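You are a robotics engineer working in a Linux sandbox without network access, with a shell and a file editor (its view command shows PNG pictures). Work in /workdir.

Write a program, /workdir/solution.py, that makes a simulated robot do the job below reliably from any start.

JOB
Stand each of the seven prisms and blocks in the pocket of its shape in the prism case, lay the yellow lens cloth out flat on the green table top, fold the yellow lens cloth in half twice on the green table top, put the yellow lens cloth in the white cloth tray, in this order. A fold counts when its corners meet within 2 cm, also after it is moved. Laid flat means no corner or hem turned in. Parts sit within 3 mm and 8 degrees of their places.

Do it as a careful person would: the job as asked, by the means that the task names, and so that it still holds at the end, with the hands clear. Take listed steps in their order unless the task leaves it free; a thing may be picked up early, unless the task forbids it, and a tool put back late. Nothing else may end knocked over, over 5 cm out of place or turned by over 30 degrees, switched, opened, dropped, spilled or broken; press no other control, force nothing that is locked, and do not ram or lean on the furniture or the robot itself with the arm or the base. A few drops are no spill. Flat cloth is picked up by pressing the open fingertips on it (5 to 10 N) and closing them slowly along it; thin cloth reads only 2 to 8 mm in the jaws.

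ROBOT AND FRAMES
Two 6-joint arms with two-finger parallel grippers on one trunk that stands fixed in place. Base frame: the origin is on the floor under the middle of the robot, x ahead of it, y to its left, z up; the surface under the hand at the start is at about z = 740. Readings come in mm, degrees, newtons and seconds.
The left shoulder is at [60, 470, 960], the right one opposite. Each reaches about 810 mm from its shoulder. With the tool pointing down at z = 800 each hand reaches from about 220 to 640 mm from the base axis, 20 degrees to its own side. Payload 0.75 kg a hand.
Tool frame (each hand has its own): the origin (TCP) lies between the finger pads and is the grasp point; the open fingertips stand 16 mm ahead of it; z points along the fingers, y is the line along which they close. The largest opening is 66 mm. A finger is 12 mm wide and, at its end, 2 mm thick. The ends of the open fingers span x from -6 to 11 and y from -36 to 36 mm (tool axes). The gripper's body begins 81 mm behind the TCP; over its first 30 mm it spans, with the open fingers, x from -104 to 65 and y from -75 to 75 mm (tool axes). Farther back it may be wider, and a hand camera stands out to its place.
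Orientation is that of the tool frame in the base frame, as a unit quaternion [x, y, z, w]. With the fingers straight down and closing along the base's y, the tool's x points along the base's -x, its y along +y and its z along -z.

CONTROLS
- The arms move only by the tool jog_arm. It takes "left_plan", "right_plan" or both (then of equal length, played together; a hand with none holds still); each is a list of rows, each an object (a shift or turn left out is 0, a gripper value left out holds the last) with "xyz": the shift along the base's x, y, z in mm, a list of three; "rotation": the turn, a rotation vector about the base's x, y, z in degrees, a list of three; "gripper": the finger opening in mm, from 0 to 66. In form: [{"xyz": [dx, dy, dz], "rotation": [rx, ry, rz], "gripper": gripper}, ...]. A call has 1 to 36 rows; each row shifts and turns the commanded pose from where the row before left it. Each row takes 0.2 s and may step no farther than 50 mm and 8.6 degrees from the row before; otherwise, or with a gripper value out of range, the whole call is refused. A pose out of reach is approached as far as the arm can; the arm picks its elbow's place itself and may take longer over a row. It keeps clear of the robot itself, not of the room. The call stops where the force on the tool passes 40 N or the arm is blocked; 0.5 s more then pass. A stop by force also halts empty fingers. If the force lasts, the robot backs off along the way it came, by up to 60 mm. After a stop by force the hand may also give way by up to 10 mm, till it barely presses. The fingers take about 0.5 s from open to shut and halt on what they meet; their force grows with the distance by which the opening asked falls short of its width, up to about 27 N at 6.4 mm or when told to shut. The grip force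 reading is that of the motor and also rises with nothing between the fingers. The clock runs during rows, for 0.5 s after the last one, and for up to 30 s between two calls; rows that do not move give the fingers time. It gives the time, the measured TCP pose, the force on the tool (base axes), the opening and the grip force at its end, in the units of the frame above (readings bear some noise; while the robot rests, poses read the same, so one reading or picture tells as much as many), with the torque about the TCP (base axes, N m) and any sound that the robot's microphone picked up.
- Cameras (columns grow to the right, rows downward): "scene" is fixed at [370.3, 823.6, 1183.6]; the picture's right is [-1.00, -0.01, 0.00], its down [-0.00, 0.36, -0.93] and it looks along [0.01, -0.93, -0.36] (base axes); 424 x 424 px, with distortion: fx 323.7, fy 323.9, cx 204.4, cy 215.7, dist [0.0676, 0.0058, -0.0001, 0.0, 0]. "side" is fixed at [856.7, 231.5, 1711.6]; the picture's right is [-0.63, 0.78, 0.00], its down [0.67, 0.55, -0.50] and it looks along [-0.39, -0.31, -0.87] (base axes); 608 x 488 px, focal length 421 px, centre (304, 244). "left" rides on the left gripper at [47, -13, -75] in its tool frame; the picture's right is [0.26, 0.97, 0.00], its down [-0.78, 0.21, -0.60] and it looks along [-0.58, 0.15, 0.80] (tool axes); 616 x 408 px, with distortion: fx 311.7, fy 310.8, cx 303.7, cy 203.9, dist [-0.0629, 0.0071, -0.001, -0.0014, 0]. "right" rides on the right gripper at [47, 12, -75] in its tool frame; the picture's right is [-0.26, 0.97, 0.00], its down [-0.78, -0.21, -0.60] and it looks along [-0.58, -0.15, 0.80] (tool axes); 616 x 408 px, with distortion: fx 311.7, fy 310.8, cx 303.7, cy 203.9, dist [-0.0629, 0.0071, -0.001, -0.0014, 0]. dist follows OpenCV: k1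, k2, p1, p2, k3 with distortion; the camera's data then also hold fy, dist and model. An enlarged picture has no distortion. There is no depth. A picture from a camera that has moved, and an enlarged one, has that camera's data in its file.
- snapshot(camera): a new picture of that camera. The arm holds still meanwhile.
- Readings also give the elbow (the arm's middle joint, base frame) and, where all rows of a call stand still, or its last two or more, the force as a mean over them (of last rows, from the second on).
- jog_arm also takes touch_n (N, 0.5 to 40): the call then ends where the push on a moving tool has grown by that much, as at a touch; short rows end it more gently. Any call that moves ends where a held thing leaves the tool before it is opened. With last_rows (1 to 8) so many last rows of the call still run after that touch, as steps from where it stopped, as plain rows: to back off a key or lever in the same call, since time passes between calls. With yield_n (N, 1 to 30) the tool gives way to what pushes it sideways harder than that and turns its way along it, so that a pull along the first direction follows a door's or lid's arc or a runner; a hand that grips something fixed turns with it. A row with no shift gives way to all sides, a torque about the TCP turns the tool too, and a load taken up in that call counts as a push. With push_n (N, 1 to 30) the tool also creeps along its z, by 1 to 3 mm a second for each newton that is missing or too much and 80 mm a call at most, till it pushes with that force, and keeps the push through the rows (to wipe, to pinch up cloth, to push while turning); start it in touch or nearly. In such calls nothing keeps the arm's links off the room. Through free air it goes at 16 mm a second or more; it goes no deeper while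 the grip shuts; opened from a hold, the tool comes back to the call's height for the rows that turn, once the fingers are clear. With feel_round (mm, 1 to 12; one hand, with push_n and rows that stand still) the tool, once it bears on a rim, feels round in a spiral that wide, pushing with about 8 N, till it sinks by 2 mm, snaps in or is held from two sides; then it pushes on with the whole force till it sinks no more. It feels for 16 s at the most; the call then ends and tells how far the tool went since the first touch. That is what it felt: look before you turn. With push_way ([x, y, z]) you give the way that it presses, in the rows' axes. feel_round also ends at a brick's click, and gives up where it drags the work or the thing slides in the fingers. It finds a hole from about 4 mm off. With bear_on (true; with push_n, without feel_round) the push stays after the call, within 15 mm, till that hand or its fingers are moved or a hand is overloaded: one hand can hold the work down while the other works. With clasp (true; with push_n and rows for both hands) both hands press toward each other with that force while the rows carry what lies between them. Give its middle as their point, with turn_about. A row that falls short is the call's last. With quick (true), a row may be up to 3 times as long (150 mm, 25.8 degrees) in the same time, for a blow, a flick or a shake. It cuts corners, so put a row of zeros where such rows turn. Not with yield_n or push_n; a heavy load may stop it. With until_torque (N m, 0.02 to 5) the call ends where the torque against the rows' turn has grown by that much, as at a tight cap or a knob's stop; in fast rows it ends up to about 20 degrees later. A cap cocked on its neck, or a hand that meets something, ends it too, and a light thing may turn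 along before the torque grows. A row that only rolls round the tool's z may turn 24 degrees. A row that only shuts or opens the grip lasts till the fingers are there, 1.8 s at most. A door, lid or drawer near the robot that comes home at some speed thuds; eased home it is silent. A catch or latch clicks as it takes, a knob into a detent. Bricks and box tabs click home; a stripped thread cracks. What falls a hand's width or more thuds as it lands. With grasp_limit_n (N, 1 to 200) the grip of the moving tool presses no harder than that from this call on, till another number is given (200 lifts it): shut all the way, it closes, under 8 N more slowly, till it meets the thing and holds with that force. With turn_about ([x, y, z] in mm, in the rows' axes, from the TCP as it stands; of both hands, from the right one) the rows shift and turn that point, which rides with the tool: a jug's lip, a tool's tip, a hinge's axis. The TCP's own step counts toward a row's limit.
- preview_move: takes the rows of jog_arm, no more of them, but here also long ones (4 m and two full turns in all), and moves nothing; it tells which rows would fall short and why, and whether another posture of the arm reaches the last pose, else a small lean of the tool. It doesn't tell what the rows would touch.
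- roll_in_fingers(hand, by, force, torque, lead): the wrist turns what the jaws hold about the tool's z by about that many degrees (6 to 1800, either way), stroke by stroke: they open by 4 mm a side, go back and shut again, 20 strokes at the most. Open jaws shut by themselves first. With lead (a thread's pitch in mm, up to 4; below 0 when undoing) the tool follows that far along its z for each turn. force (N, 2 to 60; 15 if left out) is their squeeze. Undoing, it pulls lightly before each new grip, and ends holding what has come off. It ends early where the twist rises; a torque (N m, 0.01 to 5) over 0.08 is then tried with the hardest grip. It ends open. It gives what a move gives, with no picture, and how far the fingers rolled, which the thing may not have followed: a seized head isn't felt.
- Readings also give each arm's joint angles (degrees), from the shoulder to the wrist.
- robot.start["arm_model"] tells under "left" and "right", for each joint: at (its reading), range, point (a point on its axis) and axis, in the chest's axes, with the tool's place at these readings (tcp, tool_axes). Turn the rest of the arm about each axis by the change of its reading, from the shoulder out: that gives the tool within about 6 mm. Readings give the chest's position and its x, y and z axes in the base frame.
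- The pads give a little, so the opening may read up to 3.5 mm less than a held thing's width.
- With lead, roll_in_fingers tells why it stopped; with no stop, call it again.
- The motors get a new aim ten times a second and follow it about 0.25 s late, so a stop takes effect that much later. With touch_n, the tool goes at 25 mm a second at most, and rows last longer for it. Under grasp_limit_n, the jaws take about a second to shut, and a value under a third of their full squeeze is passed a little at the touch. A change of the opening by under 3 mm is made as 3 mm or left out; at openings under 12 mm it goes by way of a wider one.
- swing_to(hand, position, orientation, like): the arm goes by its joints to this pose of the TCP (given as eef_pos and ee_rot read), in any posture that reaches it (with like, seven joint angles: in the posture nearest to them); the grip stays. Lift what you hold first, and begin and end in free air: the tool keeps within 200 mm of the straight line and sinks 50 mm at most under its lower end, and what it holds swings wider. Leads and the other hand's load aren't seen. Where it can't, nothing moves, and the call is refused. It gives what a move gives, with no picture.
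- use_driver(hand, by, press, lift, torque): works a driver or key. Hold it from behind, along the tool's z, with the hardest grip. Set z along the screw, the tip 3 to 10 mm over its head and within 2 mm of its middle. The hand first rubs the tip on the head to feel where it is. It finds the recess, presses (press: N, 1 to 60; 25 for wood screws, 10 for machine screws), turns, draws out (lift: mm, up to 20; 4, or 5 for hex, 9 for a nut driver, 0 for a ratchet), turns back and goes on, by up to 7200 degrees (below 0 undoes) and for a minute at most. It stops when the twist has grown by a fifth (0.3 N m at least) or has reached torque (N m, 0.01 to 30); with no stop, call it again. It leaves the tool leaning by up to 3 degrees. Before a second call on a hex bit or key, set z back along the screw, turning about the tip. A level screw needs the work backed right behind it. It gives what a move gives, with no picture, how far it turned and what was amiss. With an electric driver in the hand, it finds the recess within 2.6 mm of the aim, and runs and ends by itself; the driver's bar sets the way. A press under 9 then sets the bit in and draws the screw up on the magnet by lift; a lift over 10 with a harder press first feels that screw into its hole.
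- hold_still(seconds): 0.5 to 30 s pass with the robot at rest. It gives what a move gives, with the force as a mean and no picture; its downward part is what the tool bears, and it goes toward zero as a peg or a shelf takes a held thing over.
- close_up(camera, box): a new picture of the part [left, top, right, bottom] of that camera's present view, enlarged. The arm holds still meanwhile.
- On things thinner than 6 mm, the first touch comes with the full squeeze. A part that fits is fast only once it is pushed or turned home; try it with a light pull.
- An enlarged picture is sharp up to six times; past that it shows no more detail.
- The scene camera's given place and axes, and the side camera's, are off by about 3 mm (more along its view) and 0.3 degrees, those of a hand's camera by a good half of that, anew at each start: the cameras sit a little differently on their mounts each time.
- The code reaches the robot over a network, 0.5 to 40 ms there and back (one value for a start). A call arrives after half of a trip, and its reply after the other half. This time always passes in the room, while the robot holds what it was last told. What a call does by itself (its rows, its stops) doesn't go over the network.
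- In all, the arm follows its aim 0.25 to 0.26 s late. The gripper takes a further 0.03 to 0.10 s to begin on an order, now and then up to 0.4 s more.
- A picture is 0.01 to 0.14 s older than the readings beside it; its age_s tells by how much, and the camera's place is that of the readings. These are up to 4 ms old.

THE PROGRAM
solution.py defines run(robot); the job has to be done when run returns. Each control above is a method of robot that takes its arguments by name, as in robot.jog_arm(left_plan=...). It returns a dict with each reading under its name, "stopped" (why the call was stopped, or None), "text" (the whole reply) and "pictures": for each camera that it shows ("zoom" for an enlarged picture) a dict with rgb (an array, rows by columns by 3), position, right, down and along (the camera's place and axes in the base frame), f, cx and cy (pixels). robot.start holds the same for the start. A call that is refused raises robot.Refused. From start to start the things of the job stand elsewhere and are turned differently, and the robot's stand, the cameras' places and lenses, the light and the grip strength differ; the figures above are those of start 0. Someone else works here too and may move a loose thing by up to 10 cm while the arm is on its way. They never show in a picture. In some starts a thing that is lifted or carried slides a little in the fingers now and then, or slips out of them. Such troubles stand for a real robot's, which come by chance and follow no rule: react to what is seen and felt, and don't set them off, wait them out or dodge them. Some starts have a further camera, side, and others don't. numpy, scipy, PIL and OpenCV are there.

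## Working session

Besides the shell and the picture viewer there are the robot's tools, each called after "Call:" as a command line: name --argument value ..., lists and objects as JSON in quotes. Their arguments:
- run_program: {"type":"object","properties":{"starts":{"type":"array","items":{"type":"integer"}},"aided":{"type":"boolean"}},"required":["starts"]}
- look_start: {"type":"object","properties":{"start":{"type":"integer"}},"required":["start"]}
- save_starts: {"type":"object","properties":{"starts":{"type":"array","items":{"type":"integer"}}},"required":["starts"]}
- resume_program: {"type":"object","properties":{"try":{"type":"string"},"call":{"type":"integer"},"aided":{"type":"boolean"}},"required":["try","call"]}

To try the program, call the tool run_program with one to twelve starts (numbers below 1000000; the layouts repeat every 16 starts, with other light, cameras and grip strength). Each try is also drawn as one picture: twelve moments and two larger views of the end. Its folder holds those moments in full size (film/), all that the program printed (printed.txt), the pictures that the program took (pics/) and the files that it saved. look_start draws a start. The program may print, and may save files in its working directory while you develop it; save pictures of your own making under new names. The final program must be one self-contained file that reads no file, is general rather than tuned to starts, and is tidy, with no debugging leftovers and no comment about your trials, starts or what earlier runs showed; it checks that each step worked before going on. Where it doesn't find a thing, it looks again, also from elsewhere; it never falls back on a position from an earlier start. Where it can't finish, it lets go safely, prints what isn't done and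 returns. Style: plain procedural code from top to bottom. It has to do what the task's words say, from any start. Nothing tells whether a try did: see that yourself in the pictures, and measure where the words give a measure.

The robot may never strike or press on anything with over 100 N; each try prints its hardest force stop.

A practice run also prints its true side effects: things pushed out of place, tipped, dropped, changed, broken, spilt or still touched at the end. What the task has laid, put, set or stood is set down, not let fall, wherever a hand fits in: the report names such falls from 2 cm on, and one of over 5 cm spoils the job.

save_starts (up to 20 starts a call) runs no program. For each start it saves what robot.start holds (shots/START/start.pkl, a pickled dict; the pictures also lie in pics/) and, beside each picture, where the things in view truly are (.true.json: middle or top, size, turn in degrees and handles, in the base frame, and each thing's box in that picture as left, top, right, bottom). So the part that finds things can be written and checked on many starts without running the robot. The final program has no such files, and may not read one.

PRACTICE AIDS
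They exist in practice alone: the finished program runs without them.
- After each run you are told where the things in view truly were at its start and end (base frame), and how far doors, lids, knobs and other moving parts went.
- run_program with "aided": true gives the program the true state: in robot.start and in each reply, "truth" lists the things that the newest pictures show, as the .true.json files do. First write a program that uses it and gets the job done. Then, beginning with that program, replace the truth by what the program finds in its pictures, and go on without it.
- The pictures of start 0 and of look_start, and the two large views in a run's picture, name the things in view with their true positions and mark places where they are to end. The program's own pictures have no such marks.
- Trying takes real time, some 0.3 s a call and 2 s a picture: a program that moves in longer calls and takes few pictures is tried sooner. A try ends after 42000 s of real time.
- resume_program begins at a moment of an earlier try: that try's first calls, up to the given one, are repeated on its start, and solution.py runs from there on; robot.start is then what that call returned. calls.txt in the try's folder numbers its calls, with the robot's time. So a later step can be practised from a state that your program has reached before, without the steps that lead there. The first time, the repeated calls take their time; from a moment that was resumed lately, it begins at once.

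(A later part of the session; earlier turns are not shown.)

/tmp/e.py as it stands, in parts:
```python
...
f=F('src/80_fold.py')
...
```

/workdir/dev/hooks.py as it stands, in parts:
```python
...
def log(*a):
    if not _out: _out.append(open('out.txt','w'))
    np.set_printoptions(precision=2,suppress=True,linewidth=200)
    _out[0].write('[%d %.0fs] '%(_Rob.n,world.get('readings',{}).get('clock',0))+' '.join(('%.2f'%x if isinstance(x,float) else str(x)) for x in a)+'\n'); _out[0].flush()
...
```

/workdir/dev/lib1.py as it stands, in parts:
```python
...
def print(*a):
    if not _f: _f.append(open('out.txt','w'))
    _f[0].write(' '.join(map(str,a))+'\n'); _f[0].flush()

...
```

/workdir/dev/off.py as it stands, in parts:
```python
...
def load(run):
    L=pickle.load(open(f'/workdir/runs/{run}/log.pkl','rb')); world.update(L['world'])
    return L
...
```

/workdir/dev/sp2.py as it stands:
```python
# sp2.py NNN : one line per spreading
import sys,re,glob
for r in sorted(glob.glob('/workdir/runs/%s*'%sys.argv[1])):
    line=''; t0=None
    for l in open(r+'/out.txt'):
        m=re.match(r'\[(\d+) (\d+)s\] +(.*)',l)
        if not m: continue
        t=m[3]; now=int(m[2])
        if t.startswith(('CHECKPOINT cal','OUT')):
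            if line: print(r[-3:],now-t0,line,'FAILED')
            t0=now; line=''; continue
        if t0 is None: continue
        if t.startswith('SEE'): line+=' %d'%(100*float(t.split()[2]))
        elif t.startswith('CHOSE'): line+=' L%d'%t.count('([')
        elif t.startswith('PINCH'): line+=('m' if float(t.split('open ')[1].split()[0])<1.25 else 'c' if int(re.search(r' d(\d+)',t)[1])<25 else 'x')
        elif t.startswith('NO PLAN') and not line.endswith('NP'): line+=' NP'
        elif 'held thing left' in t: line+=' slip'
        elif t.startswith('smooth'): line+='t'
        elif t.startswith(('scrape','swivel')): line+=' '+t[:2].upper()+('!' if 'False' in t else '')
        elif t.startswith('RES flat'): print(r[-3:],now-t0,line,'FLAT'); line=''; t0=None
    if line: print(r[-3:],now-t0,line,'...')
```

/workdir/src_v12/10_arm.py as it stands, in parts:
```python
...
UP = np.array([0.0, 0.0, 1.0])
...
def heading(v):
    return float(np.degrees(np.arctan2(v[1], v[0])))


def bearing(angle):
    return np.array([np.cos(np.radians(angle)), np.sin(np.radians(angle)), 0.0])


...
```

```bash
cd /workdir && grep -n "^ALLOWANCE" src_v10/87* src_v11/87*; cat > dev/al.py <<'E'
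exec(open('/workdir/dev/off.py').read())
P=[]
for r in sorted(sum((glob.glob('/workdir/runs/%s*'%p) for p in sys.argv[1:]),[])):
    L=pickle.load(open(r+'/log.pkl','rb')); low=None; cur=None
    for v in L['views']:
        tag=v.get('result')
        if not tag: continue
        T=np.array(v['truth']['yellow lens cloth']['own_corners'])
        if tag=='brought' and pdist(T).min()>200:
            o=np.argsort(-T[:,0]); f=sorted(o[:2],key=lambda k:-T[k,1]); n=sorted(o[2:],key=lambda k:-T[k,1]); low=[f[0],n[0],n[1],f[1]]
        elif low and tag in('fold2','stowed') and pdist(T).max()<45:
            h=heading(T.mean(0)-np.array(v['truth']['yellow lens cloth']['centre'])); A=np.array([bearing(h+45),bearing(h-45),UP])
            P.append((tag,(T[low]-T[low[0]])@A.T,T[low,2]-740))
for tag in('fold2','stowed'):
    X=np.array([p for t,p,z in P if t==tag]); Z=np.array([z for t,p,z in P if t==tag]); print(tag,len(X)); print('median',np.median(X,0).round(1).tolist()); print('sd',X.std(0).round(1).tolist()); print(Z.round().astype(int).tolist())
X=np.array([p for t,p,z in P if t=='fold2']); R=[]
for a,b,c,d in itertools.product(range(-2,7),range(-5,4),range(-9,2),range(-3,6)):
    S=np.array([[0,0,0],[b,a,0],[c-b,a+d,0],[c,d,0]]); D=np.array([pdist(x+S).max() for x in X]); R.append((np.mean(np.minimum(D,24)),np.mean(D<=20),np.mean(D<=17),a,b,c,d))
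print([r for r in R if r[3:]==(0,0,0,0)])
for r in sorted(R)[:5]: print(np.round(r,2))
E
python3 dev/al.py 115; python3 dev/al.py 113 114
```

```text
src_v11/87_folds.py:10:ALLOWANCE = {1: (-2.0, 4.0, 0.0), 2: (4.0, 1.0, 0.0)}
fold2 18
median [[0.0, 0.0, 0.0], [3.5, -2.7, 1.0], [8.9, -1.8, 3.0], [4.7, -2.8, 11.0]]
sd [[0.0, 0.0, 0.0], [3.3, 3.1, 2.7], [6.3, 6.3, 5.1], [6.2, 5.9, 6.8]]
[[1, 9, 13, 14], [2, 2, 1, 1], [1, 5, 5, 15], [1, 5, 9, 22], [2, 2, 4, 7], [1, 6, 3, 21], [2, 8, 11, 12], [1, 7, 20, 7], [3, 4, 2, 1], [1, 1, 1, 15], [1, 1, 4, 9], [1, 1, 4, 20], [1, 7, 7, 7], [1, 2, 1, 13], [1, 1, 1, 20], [1, 2, 9, 18], [2, 5, 6, 9], [1, 1, 1, 6]]
stowed 11
median [[0.0, 0.0, 0.0], [1.8, -3.6, 1.0], [5.7, -6.5, 3.0], [-0.2, -6.8, 11.0]]
sd [[0.0, 0.0, 0.0], [3.3, 1.8, 2.6], [7.2, 6.5, 2.2], [7.6, 5.4, 6.5]]
[[6, 6, 5, 6], [5, 9, 9, 19], [8, 9, 10, 14], [6, 12, 11, 23], [8, 8, 6, 7], [8, 8, 11, 19], [5, 6, 9, 11], [5, 5, 9, 20], [5, 13, 9, 9], [5, 7, 5, 17], [5, 6, 7, 24]]
[(np.float64(17.608736378636554), np.float64(0.6111111111111112), np.float64(0.3888888888888889), 0, 0, 0, 0)]
[16.95  0.61  0.44  3.    1.   -3.    2.  ]
[16.95  0.61  0.39  2.    1.   -3.    2.  ]
[16.96  0.61  0.44  2.    2.   -3.    2.  ]
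[16.96  0.61  0.39  3.    1.   -2.    2.  ]
[16.96  0.61  0.39  2.    1.   -2.    2.  ]
fold2 4
median [[0.0, 0.0, 0.0], [5.2, -2.3, 3.0], [5.7, -3.6, 7.5], [1.3, -0.5, 6.5]]
sd [[0.0, 0.0, 0.0], [5.2, 0.8, 2.9], [2.6, 3.4, 3.6], [4.2, 1.4, 1.2]]
[[2, 3, 13, 11], [1, 8, 9, 8], [1, 6, 8, 7], [1, 1, 2, 7]]
stowed 2
median [[0.0, 0.0, 0.0], [-1.2, -2.7, 3.0], [3.8, -5.6, 8.0], [-2.5, -0.3, 7.0]]
sd [[0.0, 0.0, 0.0], [2.5, 0.2, 3.0], [1.4, 4.1, 1.0], [2.4, 1.3, 0.0]]
[[7, 7, 16, 14], [5, 11, 12, 12]]
[(np.float64(11.700455813628306), np.float64(1.0), np.float64(1.0), 0, 0, 0, 0)]
[10.68  1.    1.    3.   -1.   -2.    1.  ]
[10.7  1.   1.   4.  -1.  -2.   1. ]
[10.73  1.    1.    3.   -1.   -2.    2.  ]
[10.73  1.    1.    4.    0.   -1.    1.  ]
[10.74  1.    1.    4.   -1.   -2.    2.  ]
```

```bash
cd /workdir && sed -i 's/^ALLOWANCE = .*/ALLOWANCE = {1: (0.0, 4.0, 0.0), 2: (2.0, -2.0, 0.0)}/' src/87_folds.py && grep -E "STATE|FLATTEN|CHOSE|flatten|scrape|swivel|NO |SEE area" runs/115_start126/out.txt | sed -E 's/\(\[\[.*//; s/ +/ /g' | grep -v "SEE area 0.9" | cut -c1-170 | head -150
```

```text
[57 103s] SEE area 0.17 [ 41. 239. 55. 216.] 36.40 
[57 103s] CHOSE {'right': ([571.0, -517.0], 12)}
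[70 136s] SEE area 0.27 [238. 108. 267. 71.] 24.06 
[70 136s] CHOSE {'left': ([559.0, -28.0], 66), 'right': ([372.0, -107.0], 2)}
[104 194s] SEE area 0.74 [212. 282. 247. 261.] 15.55 
[104 194s] CHOSE {'left': ([365.0, 96.0], 17), 'right': ([335.0, -184.0], 5)}
[126 238s] SEE area 0.78 [259. 258. 249. 296.] 13.29 
[126 238s] STATE 0.84 t31 | d 2 z31 s-19 b-8 | d36 z 1 s21 b 5 | d 1 z 7 s 2 b-2 | d36 z 1 s 2 b 9 [249 282 255 282] [ 447 -125] 2
[126 238s] CHOSE {'left': ([318.0, -56.0], 9), 'right': ([327.0, -269.0], 19)}
[145 276s] SEE area 0.84 [278. 292. 219. 235.] 33.90 
[145 276s] STATE 0.90 t21 | d67 z10 s37 b20 | d 3 z 1 s 4 b 3 | d62 z 1 s26 b20 | d17 z 1 s 6 b 6 [293 291 259 284] [439 -97] 5
[145 276s] CHOSE {'left': ([291.0, 37.0], 3), 'right': ([356.0, -250.0], 57)}
[165 319s] SEE area 0.85 [256. 258. 282. 231.] 42.55 
[165 319s] STATE 0.90 t22 | d23 z14 s 6 b 6 | d30 z 1 s21 b14 | d 8 z 8 s10 b 8 | d71 z 3 s33 b76 [272 286 289 276] [ 459 -120] 9
[165 319s] FLATTEN [1 1 1 1] [0 0 0 0] [(0, 3), (1, 2)]
[176 350s] SEE area 0.86 [259. 261. 287. 232.] 42.71 
[176 350s] STATE 0.91 t22 | d22 z14 s 3 b 6 | d30 z 1 s19 b10 | d10 z 5 s10 b 1 | d68 z 3 s30 b78 [272 293 292 270] [ 458 -119] 10
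[176 350s] FLATTEN [1 1 1 1] [0 0 0 0] [(0, 3)]
[187 380s] SEE area 0.86 [264. 263. 231. 294.] 43.82 
[187 380s] STATE 0.91 t21 | d 2 z12 s-1 b-1 | d32 z 1 s21 b12 | d 4 z 5 s 5 b 1 | d66 z 3 s27 b77 [280 290 271 282] [ 459 -121] 6
[187 380s] FLATTEN [1 1 1 1] [0 0 0 0] []
[199 412s] scrape () -> True open 50.0 50.0
[202 415s] SEE area 0.88 [275. 267. 288. 238.] 39.38 
[202 415s] STATE 0.94 t17 | d 1 z13 s-5 b-2 | d33 z 1 s21 b 7 | d 8 z 6 s 9 b 1 | d71 z 3 s33 b75 [283 295 292 275] [ 436 -105] 2
[202 415s] FLATTEN [1 1 1 1] [0 1 0 0] [(1, 2)]
[219 459s] SEE area 0.89 [273. 281. 290. 237.] 41.11 
[219 459s] STATE 0.95 t16 | d 0 z13 s-6 b-5 | d13 z 1 s16 b 8 | d 6 z 6 s 8 b 1 | d68 z 3 s29 b77 [283 300 292 269] [429 -97] 2
[219 459s] FLATTEN [1 1 1 1] [0 1 0 0] []
[230 484s] swivel () -> True open 49.7 50.0
[233 486s] SEE area 0.88 [289. 262. 274. 234.] 44.76 
[233 486s] STATE 0.93 t15 | d65 z 3 s25 b76 | d11 z13 s10 b 7 | d14 z 1 s16 b10 | d 3 z 6 s 2 b 0 [290 289 291 265] [ 427 -111] -4
[233 486s] FLATTEN [1 1 1 1] [0 0 1 0] []
[233 486s] NO SLIDE [ 427.31 -110.72 740. ] [ 262. -110. 740.] [-27. 105. 0.] {'left': 0, 'right': 11}
[244 516s] scrape () -> True open 49.7 50.0
[247 520s] STATE 0.96 t15 | d73 z 3 s38 b77 | d 6 z12 s 8 b13 | d16 z 1 s17 b10 | d 5 z 6 s 0 b 0 [289 291 291 287] [ 424 -107] 4
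[247 520s] flatten () -> False open 65.9 65.9
[250 522s] STATE 0.96 t15 | d74 z 3 s34 b74 | d 4 z12 s 5 b 6 | d11 z 1 s15 b13 | d 2 z 6 s 0 b-1 [286 285 293 288] [ 426 -106] 4
[250 522s] CHOSE {'left': ([509.0, 41.0], 60), 'right': ([583.0, -241.0], 8)}
[270 558s] STATE 0.94 t19 | d74 z 3 s34 b75 | d 6 z12 s10 b13 | d12 z 2 s13 b11 | d10 z18 s-2 b 0 [281 291 289 288] [453 -86] -10
[270 558s] FLATTEN [1 1 0 1] [0 0 0 0] [(0, 3), (1, 2)]
[287 602s] SEE area 0.89 [244. 278. 275. 272.] 29.99 
[287 602s] STATE 0.95 t17 | d75 z 3 s38 b79 | d 6 z11 s10 b13 | d13 z 1 s13 b 6 | d 9 z12 s-2 b 0 [286 291 286 286] [440 -95] -11
[287 602s] flatten () -> False open 65.9 65.5
[290 603s] SEE area 0.89 [230. 281. 274. 293.] 36.39 
[290 603s] STATE 0.95 t17 | d73 z 3 s32 b68 | d 6 z11 s10 b12 | d13 z 1 s14 b 8 | d 8 z12 s-1 b 0 [282 292 289 287] [440 -95] -11
[290 603s] CHOSE {'left': ([291.0, -208.0], 19), 'right': ([560.0, -266.0], 17)}
[309 645s] STATE 0.94 t15 | d 7 z13 s 3 b 2 | d 3 z 1 s 6 b 8 | d54 z 1 s28 b46 | d17 z 2 s10 b 5 [289 289 283 290] [ 431 -107] -3
[309 645s] FLATTEN [0 1 1 0] [0 0 0 0] [(0, 3), (1, 2)]
[320 675s] STATE 0.94 t15 | d 7 z13 s 2 b 1 | d 6 z 1 s 3 b 0 | d55 z 1 s29 b38 | d15 z 2 s11 b 6 [288 285 286 290] [ 432 -108] -2
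[320 675s] FLATTEN [0 1 1 0] [0 0 0 0] [(0, 3)]
[331 704s] STATE 0.97 t13 | d 3 z10 s 2 b 0 | d 4 z 1 s 6 b 2 | d54 z 1 s27 b36 | d 6 z 1 s10 b18 [290 288 287 292] [ 435 -106] -3
[331 704s] FLATTEN [0 1 1 1] [0 0 0 0] []
[331 704s] NO SLIDE [ 434.79 -106.36 740. ] [ 262. -110. 740.] [-27. 105. 0.] {'left': 0, 'right': 11}
[342 734s] scrape () -> True open 49.7 50.0
[345 738s] STATE 0.96 t13 | d 4 z10 s 1 b 2 | d 3 z 1 s 4 b 2 | d69 z 1 s34 b66 | d 6 z 1 s 9 b12 [292 291 290 287] [ 428 -110] 1
[345 738s] FLATTEN [0 1 1 0] [0 1 0 0] [(1, 2)]
[361 784s] STATE 0.96 t10 | d 4 z10 s 1 b 0 | d 3 z 1 s 3 b-1 | d77 z 1 s40 b81 | d 4 z 1 s 9 b17 [290 289 288 287] [ 429 -109] 1
[361 784s] flatten () -> False open 65.5 65.9
[364 785s] STATE 0.96 t10 | d 3 z10 s 2 b 1 | d 2 z 1 s 3 b 0 | d69 z 1 s31 b80 | d 8 z 1 s11 b11 [289 276 290 290] [ 429 -107] -1
[364 785s] CHOSE {'left': ([569.0, 32.0], 11), 'right': ([285.0, 34.0], 4)}
[380 812s] NO PLAN
[385 821s] SEE area 0.89 [277. 246. 262. 271.] 26.22 
[385 821s] STATE 0.95 t13 | d11 z13 s 7 b 1 | d16 z 6 s14 b 7 | d77 z 1 s41 b81 | d 2 z 1 s 3 b 3 [289 289 289 282] [ 428 -103] -3
[385 821s] CHOSE {'left': ([572.0, 26.0], 13), 'right': ([570.0, -244.0], 17)}
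[401 858s] SEE area 0.89 [291. 234. 288. 229.] 41.52 
[401 858s] STATE 0.93 t15 | d35 z 2 s26 b58 | d 8 z 9 s10 b 5 | d61 z 1 s26 b73 | d15 z 1 s 2 b 8 [293 277 281 282] [429 -93] -6
[401 858s] FLATTEN [1 1 1 1] [0 0 0 0] [(0, 3), (1, 2)]
[413 889s] SEE area 0.89 [291. 236. 284. 230.] 42.72 
[413 889s] STATE 0.93 t15 | d34 z 2 s24 b59 | d 5 z 4 s 7 b 2 | d62 z 1 s26 b73 | d16 z 1 s 9 b15 [289 277 283 286] [429 -94] -6
[413 889s] FLATTEN [1 1 1 1] [0 0 0 0] [(0, 3)]
[430 930s] STATE 0.94 t14 | d32 z 3 s23 b59 | d 5 z 4 s 7 b 3 | d63 z 1 s28 b72 | d 9 z 1 s11 b12 [289 280 289 288] [431 -95] -6
[430 930s] FLATTEN [1 1 1 1] [0 0 0 0] []
[430 930s] NO SLIDE [430.72 -95.2 740. ] [ 262. -110. 740.] [-27. 105. 0.] {'left': 0, 'right': 12}
[442 962s] scrape () -> True open 49.7 49.7
[445 965s] STATE 0.95 t12 | d33 z 4 s23 b54 | d 5 z 2 s 7 b 3 | d65 z 1 s27 b74 | d10 z 1 s11 b12 [289 277 289 294] [ 429 -108] 0
[445 965s] FLATTEN [1 1 1 1] [0 1 0 0] [(1, 2)]
[463 1014s] STATE 0.94 t12 | d31 z 4 s22 b54 | d 5 z 1 s 9 b 3 | d79 z 1 s42 b83 | d 2 z 1 s 8 b15 [285 292 291 286] [ 426 -120] 2
[463 1014s] flatten () -> False open 65.9 65.5
[466 1015s] SEE area 0.89 [261. 275. 243. 264.] 38.67 
[466 1015s] STATE 0.94 t12 | d31 z 4 s23 b54 | d 5 z 1 s 6 b 1 | d79 z 1 s42 b83 | d 3 z 1 s 6 b13 [285 293 290 285] [ 425 -120] 3
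[466 1015s] CHOSE {'left': ([279.0, 14.0], 4), 'right': ([347.0, -267.0], 68)}
[489 1056s] SEE area 0.88 [265. 281. 288. 227.] 42.79 
[489 1056s] STATE 0.94 t20 | d 1 z 8 s 1 b 5 | d25 z11 s24 b45 | d 9 z 6 s 7 b 6 | d59 z 4 s20 b77 [288 300 283 263] [ 463 -139] 12
[489 1056s] FLATTEN [1 1 1 1] [0 0 0 0] [(0, 3), (1, 2)]
[501 1089s] SEE area 0.88 [270. 265. 285. 233.] 43.86 
[501 1089s] STATE 0.94 t20 | d 2 z 8 s 1 b 3 | d25 z11 s26 b50 | d16 z 5 s11 b 3 | d60 z 4 s20 b81 [290 301 280 264] [ 464 -139] 12
[501 1089s] FLATTEN [1 1 1 1] [0 0 0 0] [(0, 3)]
[513 1119s] SEE area 0.89 [267. 272. 226. 289.] 43.25 
[513 1119s] STATE 0.94 t20 | d 4 z 4 s 5 b 5 | d25 z10 s24 b47 | d 5 z 6 s 5 b 4 | d67 z 4 s26 b80 [295 292 263 290] [ 462 -143] 8
[513 1119s] FLATTEN [1 1 1 1] [0 0 0 0] []
[525 1151s] scrape () -> True open 49.7 49.7
[528 1155s] STATE 0.97 t19 | d 1 z 3 s 6 b 3 | d28 z12 s30 b58 | d 4 z 6 s 5 b 6 | d68 z 3 s28 b80 [296 295 270 291] [ 425 -108] -1
[528 1155s] FLATTEN [1 1 1 1] [0 1 0 0] [(1, 2)]
[546 1200s] STATE 0.96 t11 | d 0 z 3 s 2 b 3 | d26 z 1 s18 b18 | d 2 z 6 s 3 b 0 | d71 z 3 s32 b77 [294 297 281 284] [418 -91] 2
[546 1200s] FLATTEN [1 1 1 1] [0 1 0 0] []
[558 1226s] swivel () -> True open 50.0 49.7
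[561 1229s] SEE area 0.89 [295. 281. 262. 227.] 42.85 
[561 1229s] STATE 0.94 t12 | d69 z 3 s27 b76 | d 5 z 4 s 8 b 5 | d29 z 1 s21 b18 | d 5 z 5 s 0 b-3 [295 297 287 264] [ 419 -114] -2
[561 1229s] FLATTEN [1 1 1 1] [0 0 1 0] []
[561 1229s] NO SLIDE [ 418.79 -114.42 740. ] [ 262. -110. 740.] [-27. 105. 0.] {'left': 0, 'right': 11}
[571 1258s] scrape () -> True open 50.0 49.7
[574 1261s] STATE 0.96 t12 | d74 z 4 s38 b82 | d 2 z 3 s 4 b 3 | d18 z 1 s15 b18 | d 7 z 5 s 0 b-4 [293 299 291 276] [ 428 -108] 4
[574 1261s] flatten () -> False open 65.9 65.5
[577 1263s] STATE 0.96 t12 | d63 z 4 s24 b82 | d 0 z 3 s 3 b 3 | d15 z 1 s13 b23 | d 7 z 5 s 4 b 0 [271 294 300 281] [ 426 -107] 4
[577 1263s] CHOSE {'left': ([506.0, 40.0], 60), 'right': ([587.0, -238.0], 10)}
[598 1299s] SEE area 0.89 [233. 281. 265. 293.] 37.80 
[598 1299s] STATE 0.94 t20 | d72 z 3 s31 b35 | d 3 z 4 s 4 b 3 | d37 z 1 s22 b14 | d12 z20 s 0 b-4 [276 292 289 292] [453 -90] -10
[598 1299s] FLATTEN [1 0 0 1] [0 0 0 0] [(0, 3), (1, 2)]
[609 1329s] SEE area 0.89 [229. 281. 265. 295.] 38.52 
[609 1329s] STATE 0.93 t20 | d74 z 3 s30 b31 | d 3 z 2 s 4 b 3 | d37 z 1 s23 b12 | d11 z20 s 0 b 0 [275 292 291 291] [455 -88] -10
[609 1329s] FLATTEN [1 0 0 1] [0 0 0 0] [(0, 3)]
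[619 1359s] SEE area 0.89 [231. 279. 269. 292.] 36.61 
[619 1359s] STATE 0.94 t16 | d73 z 4 s29 b27 | d 3 z 3 s 5 b 5 | d36 z 1 s22 b12 | d 2 z 8 s 1 b 0 [274 292 293 292] [457 -90] -10
[619 1359s] FLATTEN [1 0 0 1] [0 0 0 0] []
[631 1386s] swivel () -> True open 50.0 50.0
[634 1389s] STATE 0.95 t16 | d 6 z 9 s 5 b 1 | d73 z 4 s34 b85 | d 3 z 3 s 5 b 2 | d23 z 1 s11 b16 [297 272 291 289] [ 421 -103] 4
[634 1389s] FLATTEN [1 1 0 0] [0 0 0 0] []
[646 1421s] scrape () -> True open 50.0 50.0
[649 1424s] STATE 0.97 t14 | d 4 z 8 s 2 b 2 | d72 z 4 s34 b81 | d 1 z 1 s 2 b-1 | d22 z 1 s12 b25 [294 278 291 296] [ 426 -109] -2
[649 1424s] FLATTEN [1 1 1 1] [0 1 0 0] [(1, 2)]
[666 1468s] STATE 0.98 t11 | d 2 z 9 s 0 b 3 | d75 z 6 s38 b80 | d 2 z 1 s 5 b 3 | d22 z 1 s12 b20 [295 293 292 289] [411 -87] -3
[666 1468s] flatten () -> False open 65.5 65.9
[669 1470s] STATE 0.98 t11 | d 4 z 9 s 5 b 0 | d66 z 6 s29 b73 | d 3 z 1 s 4 b 0 | d19 z 1 s10 b20 [296 280 291 291] [410 -88] -1
[669 1470s] CHOSE {'left': ([565.0, 48.0], 2), 'right': ([547.0, -220.0], 47)}
[689 1505s] SEE area 0.89 [251. 284. 280. 279.] 23.96 
[689 1505s] STATE 0.95 t26 | d16 z17 s 7 b 9 | d30 z 8 s15 b15 | d 8 z 2 s 7 b 4 | d14 z 4 s 3 b15 [277 279 293 292] [ 427 -118] 3
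[689 1505s] FLATTEN [0 0 0 0] [0 0 0 0] [(0, 3), (1, 2)]
[707 1551s] SEE area 0.89 [249. 277. 279. 280.] 26.04 
[707 1551s] STATE 0.94 t21 | d16 z14 s 5 b 7 | d29 z 3 s14 b10 | d 7 z 1 s11 b 4 | d16 z 3 s 7 b18 [272 274 296 295] [ 429 -119] 3
[707 1551s] FLATTEN [0 0 0 0] [0 0 0 0] [(0, 3)]
[723 1595s] STATE 0.96 t21 | d 7 z 7 s 5 b 2 | d24 z 4 s 9 b 9 | d 8 z 1 s10 b 0 | d15 z 1 s 5 b17 [276 277 297 298] [ 435 -124] 4
[723 1595s] FLATTEN [0 0 0 0] [0 0 0 0] []
[723 1595s] flatten () -> True open 65.9 65.9
[726 1596s] STATE 0.96 t21 | d 7 z 7 s 5 b 1 | d24 z 4 s10 b 7 | d 7 z 1 s10 b 4 | d15 z 1 s 9 b19 [279 278 296 297] [ 436 -124] 4
[747 1628s] SEE area 0.47 [138. 297. 138. 289.] 6.40 
[750 1629s] SEE area 0.47 [139. 294. 134. 291.] 7.45 
[750 1629s] NO SLIDE [ 516.52 -107.29 740. ] [ 400. -100. 740.] [-40. 90. 0.] {'left': 0, 'right': 29}
[765 1658s] SEE area 0.45 [294. 130. 285. 140.] 10.94 
[802 1743s] SEE area 0.46 [294. 137. 289. 137.] 7.59 
[810 1758s] SEE area 0.46 [292. 141. 287. 136.] 5.64 
[851 1836s] SEE area 0.23 [132. 144. 139. 135.] 9.21 
[854 1838s] SEE area 0.23 [131. 144. 138. 136.] 9.90 
```

```bash
cd /workdir && cat dev/ws.py; python3 dev/ws.py 5 115_start126:165:470
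```

```text
# ws.py cols RUN:from:to... : the cloth from above before each lay, with true corners and the pinched spots
exec(open('/workdir/dev/off.py').read())
import re
ims=[]
for a in sys.argv[2:]:
    run,lo,hi=a.split(':'); L=load(run); lines=open('/workdir/runs/%s/out.txt'%run).read().split('\n')
    for l in lines:
        if 'CHOSE' in l and int(lo)<=int(l[1:].split()[0])<=int(hi):
            n=int(l[1:].split()[0]); v=[v for v in L['views'] if v['n']<=n][-1]; T=np.array(v['truth']['yellow lens cloth']['own_corners']); c=world['place'][0]
            g=grid_on(c[:2]-230,c[:2]+230,1.5,741.5).transpose(1,0,2)[::-1,::-1]; im=sample(dec(v)['rgb'],project(v,g)).astype(np.uint8).copy()
            px=lambda p:(int((c[1]+230-p[1])/1.5),int((c[0]+230-p[0])/1.5))
            for k,p in enumerate(T): cv2.putText(im,str(k),px(p),0,0.5,(255,0,0),2); cv2.circle(im,px(p),2,(255,0,0),-1)
            for h,(p,d) in (eval(l[l.index('CHOSE')+6:]) or {}).items(): cv2.circle(im,px(p),7,(0,0,255),1); cv2.putText(im,h[0],(px(p)[0]-16,px(p)[1]+14),0,0.6,(0,0,255),2)
            cv2.putText(im,'%s %d'%(run[-2:],n),(3,15),0,0.5,(255,255,255),1); ims.append(im)
show(ims,int(sys.argv[1]),260)
```

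View /workdir/v/a.png

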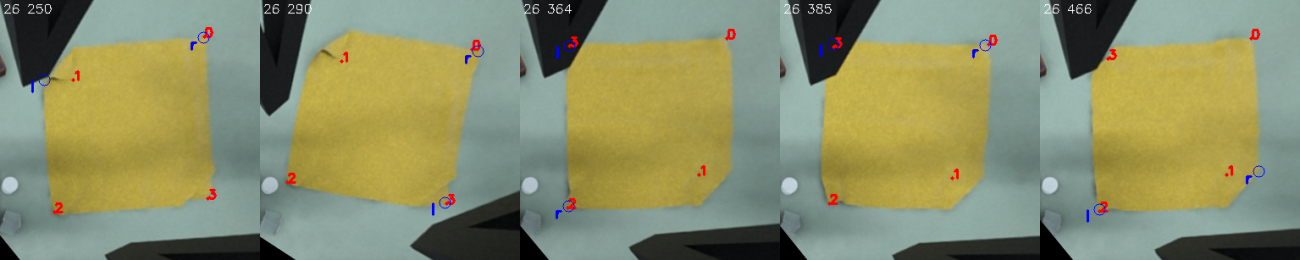

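```bash
cd /workdir && python3 dev/sp2.py 115 | cut -c1-260 | head -40; python3 dev/ws.py 7 115_start112:0:334 115_start112:600:900 115_start119:300:736
```

```text
112 592  19 L1mmm 19 L1mc 30 L2cc 45 L1c 54 L2cc 92t 91tt 93 SW 93 SC 94t 94 SW 90 SC 94t 94 93 L2cc 94tt 94t 93 FLAT
112 168  47 L2xc 61 L2cc 92tt 92t 92 FLAT
112 401  35 L2cc 39 L2xmc 34 L2xx 50 L2cx NP 48 L2cx 48 L2 slipcc NP 47 L2xx 61 L2cc 91t ...
113 204  21 L1mc 39 L2xc 79 L2cc 91t 92tt 92 FLAT
113 66  91t 93t 92 FLAT
113 535  49 L2cmc 41 L2cx 38 L2xc 60 L2cc 65 SW 65 L2 slipcc 89t 91tt 92 SW 92 SC 92tt 93 SW 92 SC 94tt 93 SW 94 FLAT
114 294  18 L1c 36 L2cmx 47 L2mcmc 46 L2cc slip 39 L2cc 92t 92t 93 FLAT
114 373  24 L1x 13 L1c 35 L2cx 41 L2cc 87t 88t 90 SC 91t 91 SW 89 SC 92t 92 FLAT
115 211  20 L1c slip 21 L1c 38 L2xc 64 L2cc 92t 92tt 93 FLAT
115 444  24 L1c 53 L2cx 59 L2xc 56 L2cx 54 L2xx 39 L2cmc 47 L2xx 65 L2cx slip 51 L2cc 93t 93tt 93 FLAT
116 426  19 L1c 34 L2cmx 22 L2cc 22 L2xx 36 L2cmc 87t 86t 87 SC 89t 88 SW 88 SW 88 FLAT
116 326  23 L1c 27 L2xc 27 L2cc 39 L2cc 72 SW 80 L2mcc 89t 90tt 91 FLAT
117 209  18 L1c 48 L2xc 79 L2 slipmcc 91t 92tt 93 FLAT
117 218  23 L1c 51 L2xx 78 L2cc 93t 93tt 93 SW 93 FLAT
117 512  24 L1c 30 L2xc 67 L2cc 65 L1c 54 L2cc slip 35 L2xx 43 L2mxc 88t 89tt 90 SW 89 SW 90 SC 93tt ...
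119 183  19 L1mmc 34 L2cc 91t 91tt 92 FLAT
119 904  24 L1c 28 L2cx 37 L2cx 30 L2xc 76 SW 74 L2xx 74 L2cc 88tt 88t 89 SC 91t 90 SW 89 SW 90 SC 92t 91 90 L2cc 91t 92tt 91 SW 91 SC 92t 91 SW 84 84 SW 88 L2cc 88t 88t 90 SW 89 FLAT
121 211  18 L1x 28 L2xmc 66 L2cc 90t 91tt 92 FLAT
121 292  23 L1c 42 L2cx 68 L2mcc 89tt 90t 90 SC 91tt 91 FLAT
121 199  23 L1c 43 L2xc 84 L2cc 88tt 89t 91 FLAT
122 423  16 L1mc 32 L2cx slip 33 L2xc 55 L2cmmc 79 L2xx 73 L2cc 90t 91tt 93 SW 92 FLAT
122 261  23 L1c 41 L2cx 73 SW 74 L2xx 74 L2cc 94t 94tt 94 FLAT
125 189  19 L1c 38 L2xc 82 L2 slipcc 90t 91tt 91 FLAT
125 406  45 L2cc 44 L2xc 65 L2xc 42 L2xc 52 L2xc 36 L2cc 75 SW 79 L2cc 93t 93tt 93 FLAT
125 537  43 L2xx 48 L2xx 68 L2cc 91tt 92t 92 SC 92tt 92 SW 91 SC 93tt 93 SW 92 92 L2cc 93tt 93tt 93 FLAT
126 1494  17 L1c 27 L2cmc 74 L2cc 78 L2xc 84 L2cx 85t 86t 86 SC 88tt 89 SW 88 SC 90 90 L2xc 90tt 89 89 L2cc 90t 90t 91 SC 91tt 90 90 L2cmc NP 89 L2cc 89t 89tt 90 SC 90tt 90 89 L2cx 88t 88t 89 SC 90tt 90 SW 89 SC 91 91 L2xc 89t 89t 89 SW 90 SC 92tt 93 92 L2cc 8
127 733  17 L1x 28 L2cc 86t 88t 89 SC 90t 90 SW 91 SW 91 SC 92t 92 SW 88 SC 93tt 93 94 L2cc 92t 93tt 93 SW 92 SC 93tt 93 SW 88 SC 93tt 93 FLAT
127 533  25 L2xc 28 L2mcc slip NP 25 L1c NP 22 L2xx 44 L2cx 45 L2 42 L2mx 42 L1x 51 L2cx 62 L2mcmc 28 L1c 35 L2cx NP ...
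```

View /workdir/v/a.png

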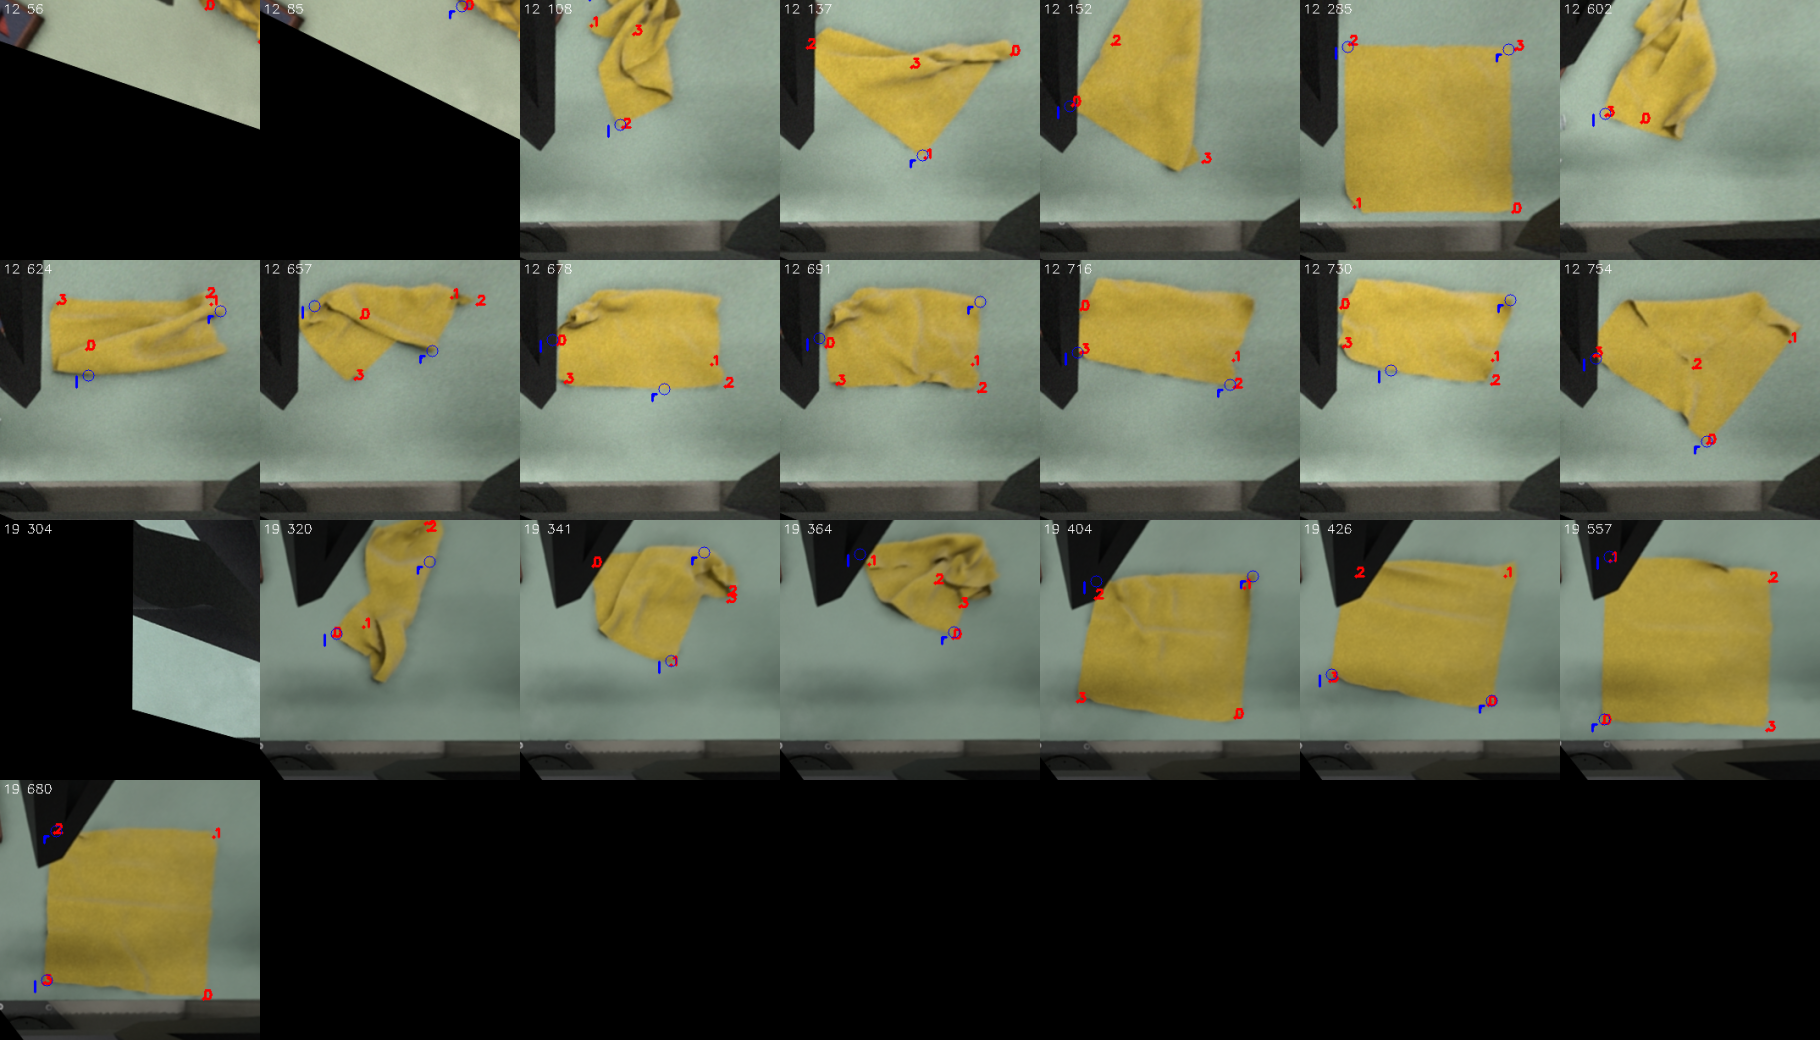

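```bash
cd /workdir && w(){ echo "== $1 $2-$3"; awk -v a=$2 -v b=$3 '{t=$2; sub(/s\]/,"",t); if (t+0>=a && t+0<=b) print}' runs/115_start$1/out.txt | sed -E 's/ +/ /g' | grep -vE "OPEN|FLATTEN|CHECKPOINT" | cut -c1-210; }; w 113 290 321; w 113 385 425; w 125 277 330; w 125 853 914;  w 119 1505 1539
```

```text
== 113 290-321
[148 291s] SEE area 0.92 [279. 289. 291. 274.] 7.90 ([[582, 137, 741], [291, 126, 742], [299, -165, 741], [587, -146, 751]], 0.99, 751.0)
[148 291s] STATE 0.99 t11 | d13 z 1 s 5 b10 | d 6 z 2 s 4 b 4 | d 6 z 1 s 3 b 3 | d13 z11 s 2 b 3 [288 297 288 283] [442 -21] 1
[148 291s] flatten () -> True open 65.8 66.0
[148 291s] RES flat max 414 []
[151 292s] SEE area 0.93 [285. 288. 286. 280.] 7.14 ([[582, 137, 741], [291, 126, 742], [299, -165, 741], [587, -146, 751]], 0.99, 751.0)
[151 292s] STATE 0.99 t11 | d13 z 1 s 3 b 9 | d 9 z 2 s 0 b 3 | d 6 z 1 s 5 b 5 | d15 z11 s 0 b 3 [287 296 285 286] [443 -21] 1
[160 306s] SEE area 0.93 [284. 289. 285. 279.] 8.20 ([[567, 152, 741], [273, 145, 742], [279, -146, 741], [567, -130, 751]], 0.99, 751.0)
[160 306s] STATE 0.99 t11 | d11 z 1 s 4 b 7 | d 7 z 2 s 4 b 3 | d 6 z 1 s 4 b 4 | d14 z11 s 2 b 3 [290 298 286 286] [424 -2] 0
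[160 306s] MEASURES [290. 298. 286. 286.] 5
[160 306s] verdict True true 291
[160 306s] RES brought max 414 []
[160 306s] fold {'l': (-135, 15, (30, 15), 11), 'r': (136, 15, (30, 15), 11)}
[163 310s] inspect {'l': ([280.0, 145.0], [280.0, 141.0], -135, 15, 11), 'r': ([280.0, -152.0], [285.0, -150.0], 136, 15, 11)}
[168 318s] PINCH l 1 9 off 0 lean 15 ang 90 r 396 k1 d8 z1 open 1.50 touch [25. -1.] pin [24. -2.]
[168 318s] PINCH r 1 9 off 0 lean 15 ang 90 r 391 k2 d6 z0 open 1.50 touch [25. 3.] pin [24. 3.]
[168 318s] pinch () -> True open 1.5 1.5
[169 318s] STOPPED jog_arm stopped in row 3 (right hand): the held thing left the tool; the commanded pose is now the measured one
[169 320s] fold_over () -> False open 1.5 0.0
[169 320s] OUT 1
== 113 385-425
[196 386s] SEE area 0.92 [280. 287. 286. 276.] 7.32 ([[566, 149, 741], [278, 144, 749], [274, -144, 741], [562, -136, 748]], 1.0, 749.0)
[196 386s] STATE 1.00 t9 | d13 z 1 s 2 b 4 | d 2 z 9 s 8 b 4 | d 5 z 1 s 4 b 5 | d10 z 8 s 1 b 3 [290 296 285 282] [420 -3] -1
[196 386s] flatten () -> True open 66.0 66.0
[196 386s] RES flat max 414 []
[199 387s] SEE area 0.92 [279. 287. 288. 273.] 8.18 ([[566, 149, 741], [278, 144, 749], [274, -144, 741], [562, -136, 748]], 1.0, 749.0)
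[199 387s] STATE 1.00 t9 | d15 z 1 s 3 b 4 | d 2 z 9 s 8 b 3 | d 6 z 1 s 4 b 5 | d11 z 8 s 1 b 2 [289 296 286 280] [420 -5] -1
[199 387s] MEASURES [289. 296. 286. 280.] 6
[199 387s] verdict True true 288
[199 387s] RES brought max 414 []
[199 387s] fold {'l': (-152, 15, (30, 15), 11), 'r': (135, 15, (30, 15), 8)}
[202 392s] inspect {'l': ([280.0, 145.0], [281.0, 137.0], -152, 15, 11), 'r': ([274.0, -150.0], [277.0, -146.0], 135, 15, 8)}
[206 400s] PINCH l 1 9 off -15 lean 15 ang 90 r 399 k1 d7 z8 open 1.80 touch [27. -6.] pin [30. -5.]
[206 400s] PINCH r 1 9 off 0 lean 15 ang 90 r 389 k2 d4 z0 open 2.00 touch [27. 3.] pin [32. 3.]
[206 400s] pinch () -> True open 1.8 2.0
[208 405s] aim left [21. 8.] True
[209 405s] aim right [-2. 2.] True
[215 416s] REL let go |l 0:-28 +12 z0 1:+5 -1 z11 |r 2:+26 -1 z5 3:+6 -12 z7
[215 416s] fold_over () -> True open 16.1 16.3
[218 418s] SEE area 0.48 [141. 300. 141. 282.] 7.27 ([[618, 152, 741], [586, 139, 752], [541, -125, 746], [562, -132, 748]], 0.53, 757.0)
[218 418s] MEASURES [149. 293. 144. 289.] 9
[218 418s] verdict True true 36
[221 420s] SEE area 0.48 [138. 301. 143. 282.] 7.66 ([[618, 152, 741], [586, 139, 752], [541, -125, 746], [562, -132, 748]], 0.53, 757.0)
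== 125 277-330
[140 278s] SEE area 0.91 [282. 287. 284. 286.] 5.52 ([[590, 139, 741], [300, 137, 746], [299, -154, 752], [585, -151, 750]], 0.98, 753.0)
[140 278s] STATE 0.98 t13 | d 6 z 1 s 2 b 3 | d 3 z 6 s 3 b 3 | d 5 z12 s 0 b 0 | d 4 z10 s 0 b 2 [287 291 281 288] [443 -4] 1
[140 278s] flatten () -> True open 65.8 66.0
[140 278s] RES flat max 413 []
[143 278s] SEE area 0.92 [285. 286. 282. 286.] 6.48 ([[590, 139, 741], [300, 137, 746], [299, -154, 752], [585, -151, 750]], 0.98, 753.0)
[143 278s] STATE 0.98 t13 | d 4 z 1 s 2 b 5 | d 3 z 6 s 3 b 3 | d 5 z12 s 0 b 0 | d 4 z10 s 1 b 3 [288 291 282 289] [444 -4] 1
[152 292s] SEE area 0.92 [284. 287. 286. 284.] 5.23 ([[575, 143, 741], [282, 143, 746], [280, -149, 752], [568, -146, 750]], 0.98, 753.0)
[152 292s] STATE 0.98 t13 | d 7 z 1 s 3 b 8 | d 4 z 6 s 4 b 5 | d 5 z12 s 0 b 0 | d 4 z10 s 0 b 1 [287 295 282 288] [426 1] 0
[152 292s] MEASURES [287. 295. 282. 288.] 4
[152 292s] verdict True true 292
[152 292s] RES brought max 415 []
[152 292s] fold {'l': (-135, 15, (30, 15), 10), 'r': (151, 15, (30, 15), 12)}
[155 296s] inspect {'l': ([281.0, 148.0], [282.0, 143.0], -135, 15, 10), 'r': ([286.0, -148.0], [283.0, -146.0], 151, 15, 12)}
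[160 305s] PINCH l 1 9 off 0 lean 15 ang 90 r 395 k1 d0 z5 open 1.60 touch [24. -2.] pin [22. -5.]
[160 305s] PINCH r 1 9 off 15 lean 15 ang 90 r 392 k2 d3 z11 open 1.80 touch [25. 6.] pin [31. 5.]
[160 305s] pinch () -> True open 1.6 1.8
[162 310s] aim left [2. 4.] True
[163 310s] aim right [-2. -0.] True
[169 330s] REL let go |l 0:-15 +13 z0 1:+41 -38 z9 |r 2:+3 -21 z6 3:+9 +1 z8
[169 330s] fold_over () -> True open 16.3 15.6
== 125 853-914
[432 854s] SEE area 0.93 [286. 288. 283. 284.] 6.28 ([[585, -150, 741], [572, 137, 749], [283, 135, 744], [293, -160, 741]], 0.98, 753.0)
[432 854s] STATE 0.98 t13 | d 5 z 9 s 0 b-2 | d 3 z 4 s 3 b 4 | d 4 z 1 s 3 b 2 | d 9 z 1 s 3 b 5 [291 291 287 286] [430 -5] 2
[432 854s] flatten () -> True open 66.0 65.9
[432 854s] RES flat max 415 []
[435 856s] SEE area 0.93 [287. 289. 282. 285.] 5.41 ([[585, -150, 741], [572, 137, 749], [283, 135, 744], [293, -160, 741]], 0.98, 753.0)
[435 856s] STATE 0.98 t13 | d 6 z 9 s 0 b-1 | d 3 z 4 s 3 b 3 | d 4 z 1 s 2 b 0 | d 8 z 1 s 2 b 3 [290 292 287 287] [430 -5] 2
[435 856s] MEASURES [290. 292. 287. 287.] 6
[435 856s] verdict True true 292
[435 856s] RES brought max 415 []
[435 856s] fold {'l': (-133, 15, (30, 15), 10), 'r': (137, 15, (30, 30), 6)}
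[438 860s] inspect {'l': ([280.0, 136.0], [283.0, 136.0], -133, 15, 10), 'r': ([292.0, -156.0], [297.0, -155.0], 137, 15, 6)}
[442 868s] PINCH l 1 9 off 0 lean 15 ang 90 r 401 k2 d0 z3 open 1.60 touch [26. -4.] pin [30. -6.]
[442 868s] PINCH r 1 9 off 0 lean 15 ang 90 r 393 k3 d5 z0 open 1.70 touch [24. 4.] pin [23. 3.]
[442 868s] pinch () -> True open 1.6 1.7
[444 873s] aim left [2. 1.] True
[445 873s] aim right [ 1. -4.] True
[451 889s] REL let go |l 1:-5 +10 z9 2:+17 +7 z31 |r 0:-6 -6 z0 3:+47 +22 z4
[451 889s] fold_over () -> True open 15.7 15.8
[454 892s] SEE area 0.41 [123. 293. 126. 286.] 7.40 ([[588, -148, 741], [583, 141, 750], [565, 127, 772], [530, -132, 745]], 0.45, 772.0)
[454 892s] MEASURES [128. 290. 128. 289.] 6
[454 892s] verdict True true 60
[457 893s] SEE area 0.41 [122. 293. 122. 285.] 7.44 ([[588, -148, 741], [583, 141, 750], [565, 127, 772], [530, -132, 745]], 0.45, 772.0)
[466 913s] SEE area 0.43 [294. 128. 290. 135.] 6.19 ([[256, -170, 741], [547, -171, 750], [530, -161, 770], [273, -117, 744]], 0.47, 770.0)
[466 913s] MEASURES [298. 121. 299. 139.] 8
[466 913s] verdict False true 56
[466 913s] OUT 1
[469 914s] SEE area 0.43 [296. 126. 291. 133.] 6.29 ([[256, -170, 741], [547, -171, 750], [530, -161, 770], [273, -117, 744]], 0.47, 770.0)
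[469 914s] CHOSE {'left': ([261.0, -37.0], 7), 'right': ([557.0, -34.0], 12)}
== 119 1505-1539
[736 1506s] SEE area 0.89 [276. 279. 281. 281.] 7.51 ([[253, -237, 745], [540, -230, 741], [530, 56, 754], [251, 47, 747]], 0.94, 755.0)
[736 1506s] STATE 0.94 t15 | d 5 z14 s-4 b-2 | d 3 z 7 s 5 b10 | d 6 z 5 s 4 b 4 | d10 z 1 s 7 b 8 [272 287 292 284] [397 -93] 1
[736 1506s] flatten () -> True open 65.9 65.7
[736 1506s] RES flat max 403 []
[739 1507s] SEE area 0.89 [276. 279. 282. 281.] 6.38 ([[253, -237, 745], [540, -230, 741], [530, 56, 754], [251, 47, 747]], 0.94, 755.0)
[739 1507s] STATE 0.94 t15 | d 5 z14 s-4 b-2 | d 4 z 7 s 5 b10 | d 6 z 5 s 5 b 5 | d11 z 1 s 6 b 1 [272 287 293 284] [398 -93] 2
[739 1507s] MEASURES [272. 287. 293. 284.] 7
[739 1507s] verdict True true 286
[739 1507s] RES brought max 403 []
[739 1507s] fold {'l': (-134, 15, (30, 15), 3), 'r': (136, 15, (30, 15), 14)}
[742 1512s] inspect {'l': ([255.0, 47.0], [255.0, 43.0], -134, 15, 3), 'r': ([259.0, -241.0], [260.0, -236.0], 136, 15, 14)}
[747 1520s] PINCH l 1 9 off 0 lean 15 ang 90 r 469 k3 d5 z6 open 1.50 touch [27. -2.] pin [31. -7.]
[747 1520s] PINCH r 1 9 off 0 lean 15 ang 90 r 307 k0 d6 z4 open 1.70 touch [26. 2.] pin [22. 3.]
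[747 1520s] pinch () -> True open 1.5 1.7
[749 1525s] aim left [10. 3.] True
[750 1525s] aim right [-5. 1.] True
[756 1535s] REL let go |l 2:+2 +1 z13 3:+4 -9 z6 |r 0:+7 +3 z5 1:+5 +8 z0
[756 1535s] fold_over () -> True open 16.1 16.3
[759 1538s] SEE area 0.41 [116. 299. 125. 278.] 8.17 ([[539, -227, 746], [537, -231, 741], [537, 53, 754], [528, 58, 747]], 0.45, 771.0)
[759 1538s] MEASURES [121. 300. 136. 286.] 5
[759 1538s] verdict False true 12
[759 1538s] OUT 1
```

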